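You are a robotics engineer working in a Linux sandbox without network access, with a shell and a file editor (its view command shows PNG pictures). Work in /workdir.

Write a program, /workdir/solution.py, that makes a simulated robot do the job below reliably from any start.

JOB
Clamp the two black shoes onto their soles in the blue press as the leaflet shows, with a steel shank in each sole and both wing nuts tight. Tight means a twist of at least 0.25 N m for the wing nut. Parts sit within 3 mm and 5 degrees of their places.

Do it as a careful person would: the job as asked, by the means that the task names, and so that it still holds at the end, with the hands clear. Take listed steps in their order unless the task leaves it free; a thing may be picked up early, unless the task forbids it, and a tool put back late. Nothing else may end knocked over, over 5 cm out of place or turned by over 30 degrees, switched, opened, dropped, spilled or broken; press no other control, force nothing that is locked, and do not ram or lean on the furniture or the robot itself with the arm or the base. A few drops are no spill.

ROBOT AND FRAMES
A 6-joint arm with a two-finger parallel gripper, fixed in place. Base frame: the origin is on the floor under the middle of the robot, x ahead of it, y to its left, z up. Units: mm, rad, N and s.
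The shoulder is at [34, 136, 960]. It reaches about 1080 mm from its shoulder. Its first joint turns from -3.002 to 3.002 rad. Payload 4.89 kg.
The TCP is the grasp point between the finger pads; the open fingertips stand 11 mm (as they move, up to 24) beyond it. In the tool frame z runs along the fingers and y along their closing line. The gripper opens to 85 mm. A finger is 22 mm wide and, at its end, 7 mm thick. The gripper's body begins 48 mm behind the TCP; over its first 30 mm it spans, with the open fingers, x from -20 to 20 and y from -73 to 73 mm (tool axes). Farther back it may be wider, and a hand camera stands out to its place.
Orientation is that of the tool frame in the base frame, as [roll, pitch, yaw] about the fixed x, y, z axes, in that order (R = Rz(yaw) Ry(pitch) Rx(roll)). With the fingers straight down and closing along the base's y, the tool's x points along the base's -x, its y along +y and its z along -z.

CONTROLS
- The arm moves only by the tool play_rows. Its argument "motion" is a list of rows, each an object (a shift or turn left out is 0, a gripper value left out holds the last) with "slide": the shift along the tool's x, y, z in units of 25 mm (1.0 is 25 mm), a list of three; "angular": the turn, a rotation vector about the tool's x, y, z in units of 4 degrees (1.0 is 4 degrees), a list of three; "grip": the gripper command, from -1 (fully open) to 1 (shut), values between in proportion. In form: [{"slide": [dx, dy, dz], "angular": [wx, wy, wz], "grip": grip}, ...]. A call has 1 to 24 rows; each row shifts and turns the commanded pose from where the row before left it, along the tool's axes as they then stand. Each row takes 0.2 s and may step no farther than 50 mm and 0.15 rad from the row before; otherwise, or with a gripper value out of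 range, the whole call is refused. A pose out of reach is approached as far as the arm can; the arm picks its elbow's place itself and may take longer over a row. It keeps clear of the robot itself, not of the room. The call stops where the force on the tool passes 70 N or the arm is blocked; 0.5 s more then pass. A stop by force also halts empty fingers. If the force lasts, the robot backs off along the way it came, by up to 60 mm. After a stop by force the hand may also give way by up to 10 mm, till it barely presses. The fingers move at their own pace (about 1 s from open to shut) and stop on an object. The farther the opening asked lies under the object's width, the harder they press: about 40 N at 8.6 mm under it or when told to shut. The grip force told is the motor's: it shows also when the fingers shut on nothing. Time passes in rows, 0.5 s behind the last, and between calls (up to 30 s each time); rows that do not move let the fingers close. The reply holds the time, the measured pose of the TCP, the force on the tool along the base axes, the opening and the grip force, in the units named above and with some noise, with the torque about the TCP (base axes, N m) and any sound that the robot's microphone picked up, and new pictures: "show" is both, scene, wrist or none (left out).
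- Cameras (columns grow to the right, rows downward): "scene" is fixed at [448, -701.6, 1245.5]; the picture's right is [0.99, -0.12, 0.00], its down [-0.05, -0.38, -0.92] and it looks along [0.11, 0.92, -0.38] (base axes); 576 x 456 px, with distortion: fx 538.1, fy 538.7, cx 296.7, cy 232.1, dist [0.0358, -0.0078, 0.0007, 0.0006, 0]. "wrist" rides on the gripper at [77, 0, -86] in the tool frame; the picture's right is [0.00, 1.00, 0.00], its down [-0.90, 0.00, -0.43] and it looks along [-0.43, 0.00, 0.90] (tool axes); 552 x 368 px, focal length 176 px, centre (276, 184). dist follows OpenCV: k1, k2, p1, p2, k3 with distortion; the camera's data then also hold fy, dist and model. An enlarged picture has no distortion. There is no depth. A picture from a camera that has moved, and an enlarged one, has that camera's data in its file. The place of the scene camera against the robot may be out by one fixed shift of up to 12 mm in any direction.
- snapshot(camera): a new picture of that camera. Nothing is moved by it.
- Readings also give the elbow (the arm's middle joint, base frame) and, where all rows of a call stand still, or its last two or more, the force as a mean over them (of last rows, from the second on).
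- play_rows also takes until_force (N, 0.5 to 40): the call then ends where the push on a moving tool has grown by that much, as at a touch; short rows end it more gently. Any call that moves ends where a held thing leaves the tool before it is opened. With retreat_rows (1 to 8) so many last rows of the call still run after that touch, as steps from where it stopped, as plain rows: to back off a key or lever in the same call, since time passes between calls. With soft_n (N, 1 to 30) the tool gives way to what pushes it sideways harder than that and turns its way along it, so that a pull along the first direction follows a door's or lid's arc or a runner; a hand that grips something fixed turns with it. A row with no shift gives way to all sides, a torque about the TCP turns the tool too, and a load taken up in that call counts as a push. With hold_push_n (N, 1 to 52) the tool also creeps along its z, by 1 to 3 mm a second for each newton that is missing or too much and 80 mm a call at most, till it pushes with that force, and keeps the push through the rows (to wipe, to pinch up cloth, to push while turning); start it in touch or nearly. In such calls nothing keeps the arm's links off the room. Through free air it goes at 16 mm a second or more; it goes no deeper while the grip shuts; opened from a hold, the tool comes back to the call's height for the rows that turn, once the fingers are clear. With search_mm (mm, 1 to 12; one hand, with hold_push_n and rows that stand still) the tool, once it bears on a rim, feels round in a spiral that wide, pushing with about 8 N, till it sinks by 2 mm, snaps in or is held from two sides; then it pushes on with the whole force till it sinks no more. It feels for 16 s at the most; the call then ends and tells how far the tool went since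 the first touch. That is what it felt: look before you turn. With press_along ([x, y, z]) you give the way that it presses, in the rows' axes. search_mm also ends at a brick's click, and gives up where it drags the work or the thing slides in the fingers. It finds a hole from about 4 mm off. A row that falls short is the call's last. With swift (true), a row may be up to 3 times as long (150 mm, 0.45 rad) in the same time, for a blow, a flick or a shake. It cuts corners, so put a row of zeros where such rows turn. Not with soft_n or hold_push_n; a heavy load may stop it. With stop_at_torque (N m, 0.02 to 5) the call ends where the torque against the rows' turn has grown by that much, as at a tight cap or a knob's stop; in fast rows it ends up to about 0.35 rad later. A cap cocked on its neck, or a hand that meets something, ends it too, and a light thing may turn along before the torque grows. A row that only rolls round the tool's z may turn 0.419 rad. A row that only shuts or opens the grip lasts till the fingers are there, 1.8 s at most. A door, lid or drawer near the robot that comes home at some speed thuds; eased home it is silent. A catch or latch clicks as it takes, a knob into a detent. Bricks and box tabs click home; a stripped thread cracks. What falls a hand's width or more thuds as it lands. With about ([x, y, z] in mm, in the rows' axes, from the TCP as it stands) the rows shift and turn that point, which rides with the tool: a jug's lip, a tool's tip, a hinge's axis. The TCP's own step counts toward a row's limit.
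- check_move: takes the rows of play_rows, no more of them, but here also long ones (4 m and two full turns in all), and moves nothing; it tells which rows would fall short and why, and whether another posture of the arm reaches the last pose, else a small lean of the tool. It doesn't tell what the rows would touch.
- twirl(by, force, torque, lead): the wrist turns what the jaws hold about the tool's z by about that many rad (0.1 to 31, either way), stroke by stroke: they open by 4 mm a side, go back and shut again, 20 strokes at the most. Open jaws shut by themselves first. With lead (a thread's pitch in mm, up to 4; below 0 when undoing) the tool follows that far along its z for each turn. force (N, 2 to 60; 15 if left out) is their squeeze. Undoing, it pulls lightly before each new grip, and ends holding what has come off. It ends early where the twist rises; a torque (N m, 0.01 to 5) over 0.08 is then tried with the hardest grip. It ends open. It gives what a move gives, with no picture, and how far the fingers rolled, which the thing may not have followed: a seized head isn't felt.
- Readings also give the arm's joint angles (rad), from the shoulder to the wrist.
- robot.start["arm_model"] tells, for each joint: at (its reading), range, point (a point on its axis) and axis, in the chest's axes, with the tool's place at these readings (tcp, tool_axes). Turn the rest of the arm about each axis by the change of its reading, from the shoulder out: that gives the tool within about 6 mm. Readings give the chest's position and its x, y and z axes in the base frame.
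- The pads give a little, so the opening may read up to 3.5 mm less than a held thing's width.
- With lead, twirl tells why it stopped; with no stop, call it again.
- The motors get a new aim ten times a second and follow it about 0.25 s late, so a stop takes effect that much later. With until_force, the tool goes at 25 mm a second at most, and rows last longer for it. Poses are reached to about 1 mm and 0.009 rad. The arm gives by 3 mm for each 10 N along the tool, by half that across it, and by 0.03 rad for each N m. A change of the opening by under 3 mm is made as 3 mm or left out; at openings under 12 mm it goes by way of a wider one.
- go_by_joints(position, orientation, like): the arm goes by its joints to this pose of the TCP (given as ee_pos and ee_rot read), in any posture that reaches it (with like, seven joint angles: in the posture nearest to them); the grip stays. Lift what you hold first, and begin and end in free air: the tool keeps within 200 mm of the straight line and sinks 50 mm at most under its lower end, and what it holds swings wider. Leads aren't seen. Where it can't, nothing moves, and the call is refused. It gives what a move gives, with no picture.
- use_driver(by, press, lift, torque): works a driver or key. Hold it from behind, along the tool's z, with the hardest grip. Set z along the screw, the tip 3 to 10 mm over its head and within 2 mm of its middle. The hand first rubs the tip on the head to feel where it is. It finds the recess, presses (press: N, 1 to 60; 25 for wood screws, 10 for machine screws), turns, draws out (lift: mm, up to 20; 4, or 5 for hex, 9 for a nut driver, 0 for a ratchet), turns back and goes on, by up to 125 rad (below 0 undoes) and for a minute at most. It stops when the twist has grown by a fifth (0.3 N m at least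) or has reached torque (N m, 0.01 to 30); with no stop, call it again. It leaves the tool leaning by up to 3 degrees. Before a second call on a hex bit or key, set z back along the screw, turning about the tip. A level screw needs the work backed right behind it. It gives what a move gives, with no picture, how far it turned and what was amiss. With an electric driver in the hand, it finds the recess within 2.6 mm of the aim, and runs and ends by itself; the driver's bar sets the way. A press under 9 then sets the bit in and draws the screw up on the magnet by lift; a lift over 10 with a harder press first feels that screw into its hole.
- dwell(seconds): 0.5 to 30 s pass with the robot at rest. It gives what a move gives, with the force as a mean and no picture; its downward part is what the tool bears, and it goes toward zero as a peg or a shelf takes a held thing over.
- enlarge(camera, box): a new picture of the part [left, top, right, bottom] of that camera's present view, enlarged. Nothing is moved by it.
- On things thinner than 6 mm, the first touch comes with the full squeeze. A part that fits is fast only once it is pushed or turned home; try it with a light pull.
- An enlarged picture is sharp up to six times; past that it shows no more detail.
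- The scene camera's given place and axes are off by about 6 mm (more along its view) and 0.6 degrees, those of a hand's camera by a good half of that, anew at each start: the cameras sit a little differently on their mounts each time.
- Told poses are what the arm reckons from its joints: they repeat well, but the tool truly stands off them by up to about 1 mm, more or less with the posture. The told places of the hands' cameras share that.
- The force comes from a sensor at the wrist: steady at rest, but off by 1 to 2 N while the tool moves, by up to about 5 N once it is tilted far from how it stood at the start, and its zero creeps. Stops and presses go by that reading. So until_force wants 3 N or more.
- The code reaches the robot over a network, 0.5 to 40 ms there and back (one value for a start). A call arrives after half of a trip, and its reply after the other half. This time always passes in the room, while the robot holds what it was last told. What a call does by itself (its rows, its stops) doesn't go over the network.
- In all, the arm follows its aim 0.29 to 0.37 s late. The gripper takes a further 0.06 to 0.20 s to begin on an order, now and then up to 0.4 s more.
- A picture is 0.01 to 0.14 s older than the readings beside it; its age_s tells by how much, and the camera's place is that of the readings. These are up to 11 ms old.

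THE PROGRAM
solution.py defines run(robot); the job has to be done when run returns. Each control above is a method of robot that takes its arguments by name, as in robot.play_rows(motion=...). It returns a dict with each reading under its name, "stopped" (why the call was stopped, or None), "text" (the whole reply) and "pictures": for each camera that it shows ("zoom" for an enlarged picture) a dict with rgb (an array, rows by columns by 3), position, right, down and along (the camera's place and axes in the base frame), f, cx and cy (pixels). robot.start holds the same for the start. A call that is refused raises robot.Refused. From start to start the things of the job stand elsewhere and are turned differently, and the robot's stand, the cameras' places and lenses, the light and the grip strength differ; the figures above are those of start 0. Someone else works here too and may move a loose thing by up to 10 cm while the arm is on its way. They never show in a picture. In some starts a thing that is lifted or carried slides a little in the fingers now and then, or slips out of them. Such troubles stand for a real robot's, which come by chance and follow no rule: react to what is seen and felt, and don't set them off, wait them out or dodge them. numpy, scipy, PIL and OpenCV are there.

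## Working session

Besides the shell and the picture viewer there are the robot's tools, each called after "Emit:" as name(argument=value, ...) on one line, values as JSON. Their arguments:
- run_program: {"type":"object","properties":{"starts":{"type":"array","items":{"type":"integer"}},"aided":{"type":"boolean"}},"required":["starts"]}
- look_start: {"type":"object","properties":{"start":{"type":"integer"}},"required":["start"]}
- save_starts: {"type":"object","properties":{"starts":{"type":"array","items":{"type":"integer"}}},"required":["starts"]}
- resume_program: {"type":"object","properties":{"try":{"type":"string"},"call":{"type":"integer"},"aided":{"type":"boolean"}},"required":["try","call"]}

Start 0 reads:
t: 0.0
ee_pos: [409.2, 203.5, 1125.6]
ee_rot: [-3.141, 0.002, 3.141]
contact_force: [0.0, 0.0, 0.0]
torque: [0.0, 0.0, 0.0]
width: 85.2
finger_force: 0.0
joint angles: [0.19, -0.264, 0.0, 1.841, 1.58, 1.571, 0.19]
elbow: [-50.0, -14.2, 1369.8]
chest position: [0.0, -0.1, 959.9]
chest axes: [[1.0, 0.0, 0.0], [0.0, 1.0, 0.0], [0.0, 0.0, 1.0]]
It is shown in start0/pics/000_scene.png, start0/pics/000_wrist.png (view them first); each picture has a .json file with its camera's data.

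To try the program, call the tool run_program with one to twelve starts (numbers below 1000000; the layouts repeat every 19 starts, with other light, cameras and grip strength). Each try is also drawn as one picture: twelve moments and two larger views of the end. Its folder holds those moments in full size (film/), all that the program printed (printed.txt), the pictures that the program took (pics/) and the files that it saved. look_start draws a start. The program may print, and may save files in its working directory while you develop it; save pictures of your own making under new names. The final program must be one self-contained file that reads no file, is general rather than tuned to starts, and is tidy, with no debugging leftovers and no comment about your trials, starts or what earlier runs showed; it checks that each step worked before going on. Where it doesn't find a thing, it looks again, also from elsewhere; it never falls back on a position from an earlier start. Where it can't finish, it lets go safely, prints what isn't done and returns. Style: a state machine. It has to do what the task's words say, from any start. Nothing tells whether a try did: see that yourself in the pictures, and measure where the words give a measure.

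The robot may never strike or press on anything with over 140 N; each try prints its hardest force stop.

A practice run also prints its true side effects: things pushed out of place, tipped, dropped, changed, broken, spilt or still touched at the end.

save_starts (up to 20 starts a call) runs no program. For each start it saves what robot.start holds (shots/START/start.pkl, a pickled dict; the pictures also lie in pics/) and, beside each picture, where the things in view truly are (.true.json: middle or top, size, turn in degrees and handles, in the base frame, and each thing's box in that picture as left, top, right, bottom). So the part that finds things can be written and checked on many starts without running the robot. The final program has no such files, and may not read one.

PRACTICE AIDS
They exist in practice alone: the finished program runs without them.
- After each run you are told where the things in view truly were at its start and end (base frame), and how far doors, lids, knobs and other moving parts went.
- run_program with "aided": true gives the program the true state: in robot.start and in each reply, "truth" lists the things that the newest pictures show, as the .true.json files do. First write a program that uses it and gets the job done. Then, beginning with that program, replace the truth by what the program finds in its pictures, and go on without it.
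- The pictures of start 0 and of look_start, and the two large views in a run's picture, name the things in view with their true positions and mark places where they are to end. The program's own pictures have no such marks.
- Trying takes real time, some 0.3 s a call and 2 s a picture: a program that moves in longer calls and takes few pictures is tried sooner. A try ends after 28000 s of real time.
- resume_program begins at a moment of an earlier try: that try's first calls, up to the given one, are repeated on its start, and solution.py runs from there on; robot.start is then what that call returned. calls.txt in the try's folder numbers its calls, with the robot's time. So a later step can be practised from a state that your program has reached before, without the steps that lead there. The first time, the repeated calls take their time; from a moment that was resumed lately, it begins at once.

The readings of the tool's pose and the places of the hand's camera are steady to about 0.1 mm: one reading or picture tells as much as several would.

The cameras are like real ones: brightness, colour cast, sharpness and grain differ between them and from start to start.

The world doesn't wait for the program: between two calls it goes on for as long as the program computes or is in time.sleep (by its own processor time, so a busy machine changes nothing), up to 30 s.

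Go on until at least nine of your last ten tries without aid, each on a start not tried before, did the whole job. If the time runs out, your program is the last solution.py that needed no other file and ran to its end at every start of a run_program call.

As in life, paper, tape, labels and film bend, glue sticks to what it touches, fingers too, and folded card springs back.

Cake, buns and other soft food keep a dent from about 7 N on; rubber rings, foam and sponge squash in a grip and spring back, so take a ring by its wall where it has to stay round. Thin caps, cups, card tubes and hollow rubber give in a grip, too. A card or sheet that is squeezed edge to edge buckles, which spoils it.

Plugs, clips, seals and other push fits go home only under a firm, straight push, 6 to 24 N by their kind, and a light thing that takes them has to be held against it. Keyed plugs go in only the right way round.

```bash
cd /workdir; ls -laR . | head -50; cat start0/pics/*.json
```

```text
.:
total 16
drwxr-xr-x  4 agent agent 4096 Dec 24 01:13 .
drwxr-xr-x 22 root  root  4096 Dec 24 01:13 ..
drwxr-xr-x  2 agent agent 4096 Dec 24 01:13 pics
drwxr-xr-x  3 agent agent 4096 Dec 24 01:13 start0

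./pics:
total 8
drwxr-xr-x 2 agent agent 4096 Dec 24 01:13 .
drwxr-xr-x 4 agent agent 4096 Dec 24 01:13 ..

./start0:
total 12
drwxr-xr-x 3 agent agent 4096 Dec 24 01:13 .
drwxr-xr-x 4 agent agent 4096 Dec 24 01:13 ..
drwxr-xr-x 2 agent agent 4096 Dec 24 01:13 pics

./start0/pics:
total 748
drwxr-xr-x 2 agent agent   4096 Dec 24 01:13 .
drwxr-xr-x 3 agent agent   4096 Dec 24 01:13 ..
-rw-r--r-- 1 agent agent    275 Jan  1  1970 000_scene.json
-rw-r--r-- 1 agent agent 362419 Jan  1  1970 000_scene.png
-rw-r--r-- 1 agent agent    191 Jan  1  1970 000_wrist.json
-rw-r--r-- 1 agent agent 382240 Jan  1  1970 000_wrist.png
{"position": [448.0, -701.6, 1245.5], "right": [0.9924, -0.1233, 0.0], "down": [-0.0471, -0.3792, -0.9241], "along": [0.1139, 0.9171, -0.3821], "f": 538.1, "cx": 296.7, "cy": 232.1, "fy": 538.7, "dist": [0.0358, -0.0078, 0.0007, 0.0006, 0], "model": "radial", "age_s": 0.027}{"position": [333.6, 203.5, 1212.5], "right": [0.001, 1.0, -0.0], "down": [0.9026, -0.0008, 0.4306], "along": [0.4306, -0.0004, -0.9026], "f": 175.9, "cx": 276.0, "cy": 184.0, "age_s": 0.029}
```

View /workdir/start0/pics/000_scene.png

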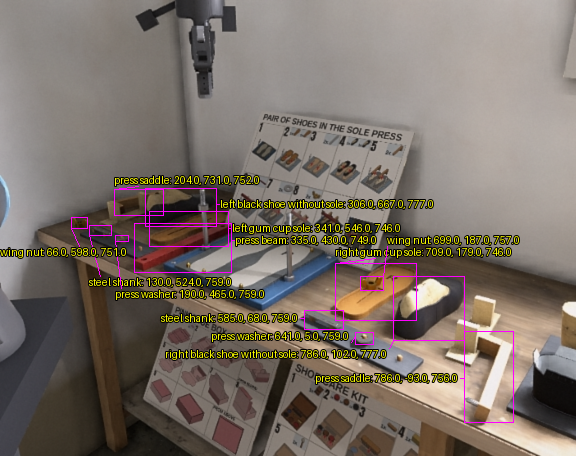

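View /workdir/start0/pics/000_wrist.png

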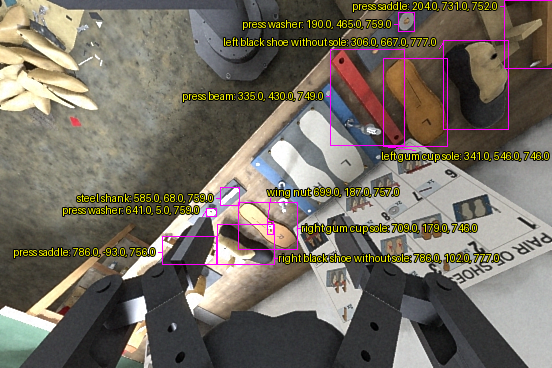

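```bash
cd /workdir; nproc; free -g; python3 -c "import cv2,scipy,numpy,sys;print(cv2.__version__,scipy.__version__,numpy.__version__,sys.version)"; pip list 2>/dev/null | head -50; which gcc g++ cc
cat > solution.py <<'E'
import numpy as np
from PIL import Image
def run(robot):
    s=robot.start
    for k,v in s.items():
        if k!='pictures': print(k,':',v)
    for k,p in s['pictures'].items(): print(k,{a:b for a,b in p.items() if a!='rgb'})
    for b in ([225,105,425,275],[245,110,335,190],[315,120,415,200],[230,175,320,250],[300,185,400,270],[60,170,260,310],[170,190,350,330],[290,250,520,430]):
        r=robot.enlarge(camera='scene',box=b)
        print(r['text'])
    for b in ([300,140,552,340],[240,90,390,220],[320,20,552,160],[150,170,310,280]):
        r=robot.enlarge(camera='wrist',box=b)
        print(r['text'],{a:b for a,b in r['pictures']['zoom'].items() if a!='rgb'},r['pictures']['zoom']['rgb'].shape)
E
```

```text
2
               total        used        free      shared  buff/cache   available
Mem:               3           0           3           0           0           3
Swap:              0           0           0
4.12.0 1.16.1 2.3.5 3.13.15 (main, Aug  5 2026, 12:25:43) [GCC 15.3.0]which: no gcc in (/usr/local/sbin:/usr/local/bin:/usr/sbin:/usr/bin:/sbin:/bin)
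which: no g++ in (/usr/local/sbin:/usr/local/bin:/usr/sbin:/usr/bin:/sbin:/bin)
which: no cc in (/usr/local/sbin:/usr/local/bin:/usr/sbin:/usr/bin:/sbin:/bin)
```

Emit:
run_program(starts=[0], aided=true)

```text
start 0: the program ran to its end; ended at 0 s after 12 calls; force stops 0; side effects: none; picture: runs/001_start0/film.png
truly, at the start (base frame, mm): left gum cup sole middle [341.0, 546.0, 746.0], turned 45.0 degrees; left black shoe without sole middle [306.0, 667.0, 777.0], turned 48.0 degrees; press saddle middle [204.0, 731.0, 752.0], turned -147.0 degrees; steel shank middle [130.0, 524.0, 759.0], turned -45.0 degrees; press washer middle [190.0, 465.0, 759.0], turned -45.0 degrees; right gum cup sole middle [709.0, 179.0, 746.0], turned 44.0 degrees; right black shoe without sole middle [786.0, 102.0, 777.0], turned 45.0 degrees; press saddle middle [786.0, -93.0, 756.0], turned 53.0 degrees; steel shank middle [585.0, 68.0, 759.0], turned -48.0 degrees; press washer middle [641.0, 5.0, 759.0], turned -48.0 degrees; press beam middle [335.0, 430.0, 749.0], turned 46.0 degrees; wing nut middle [66.0, 598.0, 751.0], turned -28.0 degrees; wing nut middle [699.0, 187.0, 757.0], turned 10.0 degrees
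truly, at the end (base frame, mm): left gum cup sole middle [341.0, 546.0, 746.0], turned 45.0 degrees; left black shoe without sole middle [306.0, 667.0, 777.0], turned 48.0 degrees; press saddle middle [204.0, 731.0, 752.0], turned -147.0 degrees; steel shank middle [130.0, 524.0, 759.0], turned -45.0 degrees; press washer middle [190.0, 465.0, 759.0], turned -45.0 degrees; right gum cup sole middle [709.0, 179.0, 746.0], turned 44.0 degrees; right black shoe without sole middle [786.0, 102.0, 777.0], turned 45.0 degrees; press saddle middle [786.0, -93.0, 756.0], turned 53.0 degrees; steel shank middle [585.0, 68.0, 759.0], turned -48.0 degrees; press washer middle [641.0, 5.0, 759.0], turned -48.0 degrees; press beam middle [335.0, 430.0, 749.0], turned 46.0 degrees; wing nut middle [66.0, 598.0, 751.0], turned -28.0 degrees; wing nut middle [699.0, 187.0, 757.0], turned 10.0 degrees
 0.0], [0.0, 0.0, 0.0], [-0.1892, 0.9819, 0.0], [0.1892, -0.9819, 0.0], [-0.9819, -0.1892, -0.0013], [0.0014, -0.0003, -1.0]], 'slides': [False, False, False, False, False, False, False], 'tcp': [409.3, 203.7, 165.4], 'tool_axes': [[-1.0, -0.0006, -0.0014], [-0.0006, 1.0, -0.0003], [0.0014, -0.0003, -1.0]]}
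scene {'position': array([ 448. , -701.6, 1245.5]), 'right': array([ 0.9924, -0.1233,  0.    ]), 'down': array([-0.0471, -0.3792, -0.9241]), 'along': array([ 0.1139,  0.9171, -0.3821]), 'f': 538.1, 'cx': 296.7, 'cy': 232.1, 'fy': 538.7, 'dist': array([ 0.0358, -0.0078,  0.0007,  0.0006,  0.    ]), 'model': 'radial', 'age_s': 0.027}
wrist {'position': array([ 333.6,  203.5, 1212.5]), 'right': array([ 0.001,  1.   , -0.   ]), 'down': array([ 9.026e-01, -8.000e-04,  4.306e-01]), 'along': array([ 4.306e-01, -4.000e-04, -9.026e-01]), 'f': 175.9, 'cx': 276.0, 'cy': 184.0, 'age_s': 0.029}
2.68 times; it has an f, cx and cy of its own
5.70 times; it has an f, cx and cy of its own
5.70 times; it has an f, cx and cy of its own
6.06 times; it has an f, cx and cy of its own
5.35 times; it has an f, cx and cy of its own
2.90 times; it has an f, cx and cy of its own
3.20 times; it has an f, cx and cy of its own
2.52 times; it has an f, cx and cy of its own
1.84 times; it has an f, cx and cy of its own {'position': array([ 333.5,  203.6, 1212.4]), 'right': array([1.e-03, 1.e+00, 1.e-04]), 'down': array([ 9.026e-01, -9.000e-04,  4.306e-01]), 'along': array([ 4.306e-01, -3.000e-04, -9.026e-01]), 'f': 323.6, 'cx': 44.2, 'cy': 81.0, 'age_s': 0.032} (368, 552, 3)
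2.83 times; it has an f, cx and cy of its own {'position': array([ 333.5,  203.6, 1212.4]), 'right': array([1.e-03, 1.e+00, 1.e-04]), 'down': array([ 9.026e-01, -9.000e-04,  4.306e-01]), 'along': array([ 4.306e-01, -3.000e-04, -9.026e-01]), 'f': 497.9, 'cx': 165.6, 'cy': 266.1, 'age_s': 0.028} (368, 552, 3)
2.38 times; it has an f, cx and cy of its own {'position': array([ 333.5,  203.6, 1212.4]), 'right': array([1.e-03, 1.e+00, 1.e-04]), 'down': array([ 9.026e-01, -9.000e-04,  4.306e-01]), 'along': array([ 4.306e-01, -3.000e-04, -9.026e-01]), 'f': 418.5, 'cx': -104.7, 'cy': 407.7, 'age_s': 0.048} (368, 552, 3)
3.35 times; it has an f, cx and cy of its own {'position': array([ 333.5,  203.6, 1212.4]), 'right': array([1.e-03, 1.e+00, 1.e-04]), 'down': array([ 9.026e-01, -9.000e-04,  4.306e-01]), 'along': array([ 4.306e-01, -3.000e-04, -9.026e-01]), 'f': 588.4, 'cx': 429.9, 'cy': 46.8, 'age_s': 0.045} (368, 552, 3)
```

Emit:
save_starts(starts=[0,1,2,3,4,5,6,7,8,9,10,11,12,13,14,15,16,17,18])

```text
shots/0: start.pkl, pics/000_scene.true.json, pics/000_wrist.true.json
shots/1: start.pkl, pics/000_scene.true.json, pics/000_wrist.true.json
shots/2: start.pkl, pics/000_scene.true.json, pics/000_wrist.true.json
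shots/3: start.pkl, pics/000_scene.true.json, pics/000_wrist.true.json
shots/4: start.pkl, pics/000_scene.true.json, pics/000_wrist.true.json
shots/5: start.pkl, pics/000_scene.true.json, pics/000_wrist.true.json
shots/6: start.pkl, pics/000_scene.true.json, pics/000_wrist.true.json
shots/7: start.pkl, pics/000_scene.true.json, pics/000_wrist.true.json
shots/8: start.pkl, pics/000_scene.true.json, pics/000_wrist.true.json
shots/9: start.pkl, pics/000_scene.true.json, pics/000_wrist.true.json
shots/10: start.pkl, pics/000_scene.true.json, pics/000_wrist.true.json
shots/11: start.pkl, pics/000_scene.true.json, pics/000_wrist.true.json
shots/12: start.pkl, pics/000_scene.true.json, pics/000_wrist.true.json
shots/13: start.pkl, pics/000_scene.true.json, pics/000_wrist.true.json
shots/14: start.pkl, pics/000_scene.true.json, pics/000_wrist.true.json
shots/15: start.pkl, pics/000_scene.true.json, pics/000_wrist.true.json
shots/16: start.pkl, pics/000_scene.true.json, pics/000_wrist.true.json
shots/17: start.pkl, pics/000_scene.true.json, pics/000_wrist.true.json
shots/18: start.pkl, pics/000_scene.true.json, pics/000_wrist.true.json
```

```bash
cd /workdir; find runs shots/0 -type f | head -80; cat runs/001_start0/printed.txt | cut -c1-3000; cat shots/0/pics/000_scene.true.json; cat runs/001_start0/calls.txt
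```

```text
runs/001_start0/film/01_0s.png
runs/001_start0/film/11_0s.png
runs/001_start0/film/09_0s.png
runs/001_start0/film/03_0s.png
runs/001_start0/film/06_0s.png
runs/001_start0/film/02_0s.png
runs/001_start0/film/00_0s.png
runs/001_start0/film/04_0s.png
runs/001_start0/film/10_0s.png
runs/001_start0/film/08_0s.png
runs/001_start0/film/07_0s.png
runs/001_start0/film/05_0s.png
runs/001_start0/calls.txt
runs/001_start0/solution.py
runs/001_start0/printed.txt
runs/001_start0/pics/011_zoom.png
runs/001_start0/pics/007_zoom.json
runs/001_start0/pics/012_zoom.json
runs/001_start0/pics/004_zoom.png
runs/001_start0/pics/008_zoom.png
runs/001_start0/pics/000_scene.png
runs/001_start0/pics/003_zoom.json
runs/001_start0/pics/005_zoom.png
runs/001_start0/pics/002_zoom.json
runs/001_start0/pics/000_wrist.json
runs/001_start0/pics/000_scene.json
runs/001_start0/pics/012_zoom.png
runs/001_start0/pics/011_zoom.json
runs/001_start0/pics/007_zoom.png
runs/001_start0/pics/010_zoom.json
runs/001_start0/pics/008_zoom.json
runs/001_start0/pics/009_zoom.png
runs/001_start0/pics/000_wrist.png
runs/001_start0/pics/001_zoom.png
runs/001_start0/pics/001_zoom.json
runs/001_start0/pics/006_zoom.json
runs/001_start0/pics/006_zoom.png
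runs/001_start0/pics/004_zoom.json
runs/001_start0/pics/010_zoom.png
runs/001_start0/pics/003_zoom.png
runs/001_start0/pics/009_zoom.json
runs/001_start0/pics/002_zoom.png
runs/001_start0/pics/005_zoom.json
runs/001_start0/film.png
shots/0/start.pkl
shots/0/pics/000_wrist.true.json
shots/0/pics/000_scene.png
shots/0/pics/000_wrist.json
shots/0/pics/000_scene.json
shots/0/pics/000_scene.true.json
shots/0/pics/000_wrist.png
stopped : None
text : t: 0.0
ee_pos: [409.2, 203.5, 1125.6]
ee_rot: [-3.141, 0.002, 3.141]
contact_force: [0.0, 0.0, 0.0]
torque: [0.0, 0.0, 0.0]
width: 85.2
finger_force: 0.0
joint angles: [0.19, -0.264, 0.0, 1.841, 1.58, 1.571, 0.19]
elbow: [-50.0, -14.2, 1369.8]
chest position: [0.0, -0.1, 959.9]
chest axes: [[1.0, 0.0, 0.0], [0.0, 1.0, 0.0], [0.0, 0.0, 1.0]]
t : 0.0
ee_pos : [409.2, 203.5, 1125.6]
ee_rot : [-3.141, 0.002, 3.141]
contact_force : [0.0, 0.0, 0.0]
torque : [0.0, 0.0, 0.0]
width : 85.2
finger_force : 0.0
joint angles : [0.19, -0.264, 0.0, 1.841, 1.58, 1.571, 0.19]
elbow : [-50.0, -14.2, 1369.8]
chest position : [0.0, -0.1, 959.9]
chest axes : [[1.0, 0.0, 0.0], [0.0, 1.0, 0.0], [0.0, 0.0, 1.0]]
truth : [{'name': 'left gum cup sole', 'centre': [341.0, 546.0, 746.0], 'size': [227.0, 86.0, 12.0], 'yaw': 45.0, 'tilt': 0, 'foot_top_z': [740.0, 752.0]}, {'name': 'left black shoe without sole', 'centre': [306.0, 667.0, 777.0], 'size': [219.0, 78.0, 75.0], 'yaw': 48.0, 'tilt': 0, 'foot_top_z': [740.0, 815.0]}, {'name': 'press saddle', 'centre': [204.0, 731.0, 752.0], 'size': [168.0, 24.0, 62.0], 'yaw': -147.0, 'tilt': 90, 'foot_top_z': [740.0, 764.0]}, {'name': 'steel shank', 'centre': [130.0, 524.0, 759.0], 'size': [76.0, 12.0, 3.0], 'yaw': -45.0, 'tilt': 0, 'foot_top_z': [758.0, 761.0]}, {'name': 'press washer', 'centre': [190.0, 465.0, 759.0],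 'size': [26.0, 26.0, 2.0], 'yaw': -45.0, 'tilt': 0, 'foot_top_z': [758.0, 760.0]}, {'name': 'right gum cup sole', 'centre': [709.0, 179.0, 746.0], 'size': [227.0, 86.0, 12.0], 'yaw': 44.0, 'tilt': 0, 'foot_top_z': [740.0, 752.0]}, {'name': 'right black shoe without sole', 'centre': [786.0, 102.0, 777.0], 'size': [219.0, 78.0, 75.0], 'yaw': 45.0, 'tilt': 0, 'foot_top_z': [740.0, 815.0]}, {'name': 'press saddle', 'centre': [786.0, -93.0, 756.0], 'size': [168.0, 24.0, 62.0], 'yaw': 53.0, 'tilt': 98, 'foot_top_z': [740.0, 773.0]}, {'name': 'steel shank', 'centre': [585.0, 68.0, 759.0], 'size': [76.0, 12.0, 3.0], 'yaw': -48.0, 'tilt': 0, 'foot_top_z': [758.0, 761.0]}, {'name': 'press washer', 'centre': [641.0, 5.0, 759.0], 'size': [26.0, 26.0, 2.0], 'yaw': -48.0, 'tilt': 0, 'foot_top_z': [758.0, 760.0]}, {'name': 'press beam', 'centre': [335.0, 430.0, 749.0], 'size': [262.0, 28.0, 18.0], 'yaw': 46.0, 'tilt': 0, 'foot_top_z': [740.0, 758.0]}, {'name': 'wing nut', 'centre': [66.0, 598.0, 751.0], 'size': [45.0, 20.0, 22.0], 'yaw': -28.0, 'tilt': 0, 'foot_top_z': [740.0, 762.0]}, {'name': 'wing nut', 'centre': [699.0, 187.0, 757.0], 'size': [45.0, 20.0, 22.0], 'yaw': 10.0, 'tilt': 0, 'foot_top_z': [746.0, 769.0]}]
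arm_model : {'at': [0.19042, -0.26372, 0.0, 1.84202, 1.5797, 1.57132, 0.18989], 'range': [[-2.96706, 2.96706], [-1.65806, 1.95477], [0.0, 0.0], [0.03491, 2.86234], [-1.15192, 4.76475], [-2.96706, 2.96706], [-3.05433, 3.05433]], 'point': [[60.0, 0.0, 0.0], [33.9, 135.5, 0.0], [33.9, 135.5, 0.0], [-50.1, -14.1, 410.3], [334.8, 60.1, 407.4], [310.8, 184.8, 407.4], [409.1, 203.7, 307.5]], 'axis': [[0.0, 0.0, 1.0], [-0.1892, 0.9819, 0.0], [0.0, 0.0, 0.0], [-0.1892, 0.9819, 0.0], [0.1892, -0.9819, 0.0], [-0.9819, -0.1892, -0.0013], [0.0014, -0.0003, -1.0]], 'slides': [False, False, False, False, False, False, False], 'tcp': [409.3, 203.7, 165.4], 'tool_axes': [[-1.0, -0.0006, -0.0014], [-0.0006, 1.0, -0.0003], [0.0014, -0.0003, -1.0]]}
scene {'position': array([ 448. , -701.6, 1245.5]), 'right': array([ 0.9924, -0.1233,  0.    ]), 'down': array([-0.0471, -0.3792, -0.9241]), 'along': array([ 0.1139,  0.9171, -0.3821]), 'f': 538.1, 'cx': 296.7, 'cy': 232.1, 'fy': 538.7, 'dist': array([ 0.0358, -0.0078,  0.0007,  0.0006,  0.    ]), 'model': 'radial', 'age_s': 0.027}
wrist {'position': array([ 333.6,  203.5, 1212.5]), 'right': array([ 0.001,  1.   , -0.   ]), 'down': array([ 9.026e-01, -8.000e-04,  4.306e-01]), 'along': array([ 4.306e-01, -4.000e-04, -9.026e-01]), 'f': 175.9, 'cx': 276.0, 'cy': 184.0, 'age_s': 0.029}
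2.68 times; it has an f, cx and cy of its own
5.70 times; it has an f, cx and cy of its own
5.70 times; it has an f, cx and cy of its own
6.06 times; it has an f, cx and cy of its own
5.35 times; it has an f, cx and cy of its own
2.90 times; it has an f, cx and cy of its own
3.20 times; it has an f, cx and cy of its own
2.52 times; it has an f, cx and cy of its own
1.84 times; it has an f, cx and cy of its own {'position': array([ 333.5,  203.6, 1212.4]), 'right': array([1.e-03, 1.e+00, 1.e-04]), 'down': array([ 9.026e-01, -9.000e-04,  4.306e-01]), 'along': array([ 4.306e-01, -3.000e-04, -9.026e-01]), 'f': 323.6, 'cx': 44.2, 'cy': 81.0, 'age_s': 0.032} (368, 552, 3)
2.83 times; it has an f, cx and cy of its own {'position': array([ 333.5,  203.6, 1212.4]), 'right': array([1.e-03, 1.e+00, 1.e-04]), 'down': array([ 9.026e-01, -9.000e-04,  4.306e-01]), 'along': array([ 4.306e-01, -3.000e-04, -9.026e-01]), 'f': 497.9, 'cx': 165.6, 'cy': 266.1, 'age_s': 0.028} (368, 552, 3)
2.38 times; it has an f, cx and cy of its own {'position': array([ 333.5,  203.6, 1212.4]), 'right': array([1.e-03, 1.e+00, 1.e-04]), 'down': array([ 9.026e-01, -9.000e-04,  4.306e-01]), 'along': array([ 4.306e-01, -3.000e-04, -9.026e-01]), 'f': 418.5, 'cx': -104.7, 'cy': 407.7, 'age_s': 0.048} (368, 552, 3)
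3.35 times; it has an f, cx and cy of its own {'position': array([ 333.5,  203.6, 1212.4]), 'right': array([1.e-03, 1.e+00, 1.e-04]), 'down': array([ 9.026e-01, -9.000e-04,  4.306e-01]), 'along': array([ 4.306e-01, -3.000e-04, -9.026e-01]), 'f': 588.4, 'cx': 429.9, 'cy': 46.8, 'age_s': 0.045} (368, 552, 3)
{"time_s": 0.0, "things": [{"name": "left gum cup sole", "centre": [341.0, 546.0, 746.0], "size": [227.0, 86.0, 12.0], "yaw": 45.0, "tilt": 0, "foot_top_z": [740.0, 752.0], "box": [149, 211, 228, 246]}, {"name": "left black shoe without sole", "centre": [306.0, 667.0, 777.0], "size": [219.0, 78.0, 75.0], "yaw": 48.0, "tilt": 0, "foot_top_z": [740.0, 815.0], "box": [145, 188, 216, 226]}, {"name": "press saddle", "centre": [204.0, 731.0, 752.0], "size": [168.0, 24.0, 62.0], "yaw": -147.0, "tilt": 90, "foot_top_z": [740.0, 764.0], "box": [114, 189, 163, 215]}, {"name": "steel shank", "centre": [130.0, 524.0, 759.0], "size": [76.0, 12.0, 3.0], "yaw": -45.0, "tilt": 0, "foot_top_z": [758.0, 761.0], "box": [89, 225, 111, 235]}, {"name": "press washer", "centre": [190.0, 465.0, 759.0], "size": [26.0, 26.0, 2.0], "yaw": -45.0, "tilt": 0, "foot_top_z": [758.0, 760.0], "box": [115, 235, 128, 241]}, {"name": "right gum cup sole", "centre": [709.0, 179.0, 746.0], "size": [227.0, 86.0, 12.0], "yaw": 44.0, "tilt": 0, "foot_top_z": [740.0, 752.0], "box": [335, 263, 416, 320]}, {"name": "right black shoe without sole", "centre": [786.0, 102.0, 777.0], "size": [219.0, 78.0, 75.0], "yaw": 45.0, "tilt": 0, "foot_top_z": [740.0, 815.0], "box": [393, 276, 464, 340]}, {"name": "press saddle", "centre": [786.0, -93.0, 756.0], "size": [168.0, 24.0, 62.0], "yaw": 53.0, "tilt": 98, "foot_top_z": [740.0, 773.0], "box": [464, 331, 513, 422]}, {"name": "steel shank", "centre": [585.0, 68.0, 759.0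], "size": [76.0, 12.0, 3.0], "yaw": -48.0, "tilt": 0, "foot_top_z": [758.0, 761.0], "box": [304, 310, 343, 329]}, {"name": "press washer", "centre": [641.0, 5.0, 759.0], "size": [26.0, 26.0, 2.0], "yaw": -48.0, "tilt": 0, "foot_top_z": [758.0, 760.0], "box": [355, 332, 373, 344]}, {"name": "press beam", "centre": [335.0, 430.0, 749.0], "size": [262.0, 28.0, 18.0], "yaw": 46.0, "tilt": 0, "foot_top_z": [740.0, 758.0], "box": [134, 223, 231, 272]}, {"name": "wing nut", "centre": [66.0, 598.0, 751.0], "size": [45.0, 20.0, 22.0], "yaw": -28.0, "tilt": 0, "foot_top_z": [740.0, 762.0], "box": [71, 217, 87, 228]}, {"name": "wing nut", "centre": [699.0, 187.0, 757.0], "size": [45.0, 20.0, 22.0], "yaw": 10.0, "tilt": 0, "foot_top_z": [746.0, 769.0], "box": [360, 276, 383, 290]}]}1 0.0 s enlarge
2 0.1 s enlarge
3 0.1 s enlarge
4 0.1 s enlarge
5 0.1 s enlarge
6 0.2 s enlarge
7 0.2 s enlarge
8 0.2 s enlarge
9 0.3 s enlarge
10 0.3 s enlarge
11 0.3 s enlarge
12 0.3 s enlarge
```

```bash
cd /workdir; mkdir -p tools v; cat > tools/mont.py <<'E'
import sys
from PIL import Image, ImageDraw
def mont(files,out,cols=2,scale=1.0,label=True):
    ims=[Image.open(f).convert('RGB') if isinstance(f,str) else f for f in files]
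    ims=[i.resize((int(i.width*scale),int(i.height*scale)),Image.LANCZOS) for i in ims]
    w=max(i.width for i in ims);h=max(i.height for i in ims)
    rows=(len(ims)+cols-1)//cols
    M=Image.new('RGB',(w*cols,h*rows))
    d=ImageDraw.Draw(M)
    for k,i in enumerate(ims):
        M.paste(i,((k%cols)*w,(k//cols)*h))
        if label and isinstance(files[k],str): d.text(((k%cols)*w+3,(k//cols)*h+3),files[k][-34:],fill=(255,255,0))
    M.save(out)
if __name__=='__main__':
    mont(sys.argv[4:],sys.argv[1],int(sys.argv[2]),float(sys.argv[3]))
E
python3 tools/mont.py v/a.png 2 1.5 runs/001_start0/pics/00{2,3,4,5}_zoom.png; python3 tools/mont.py v/b.png 2 1.5 runs/001_start0/pics/00{1,6,7,8}_zoom.png; python3 tools/mont.py v/c.png 2 1.5 runs/001_start0/pics/0{09,10,11,12}_zoom.png
```

```text
(no output)
```

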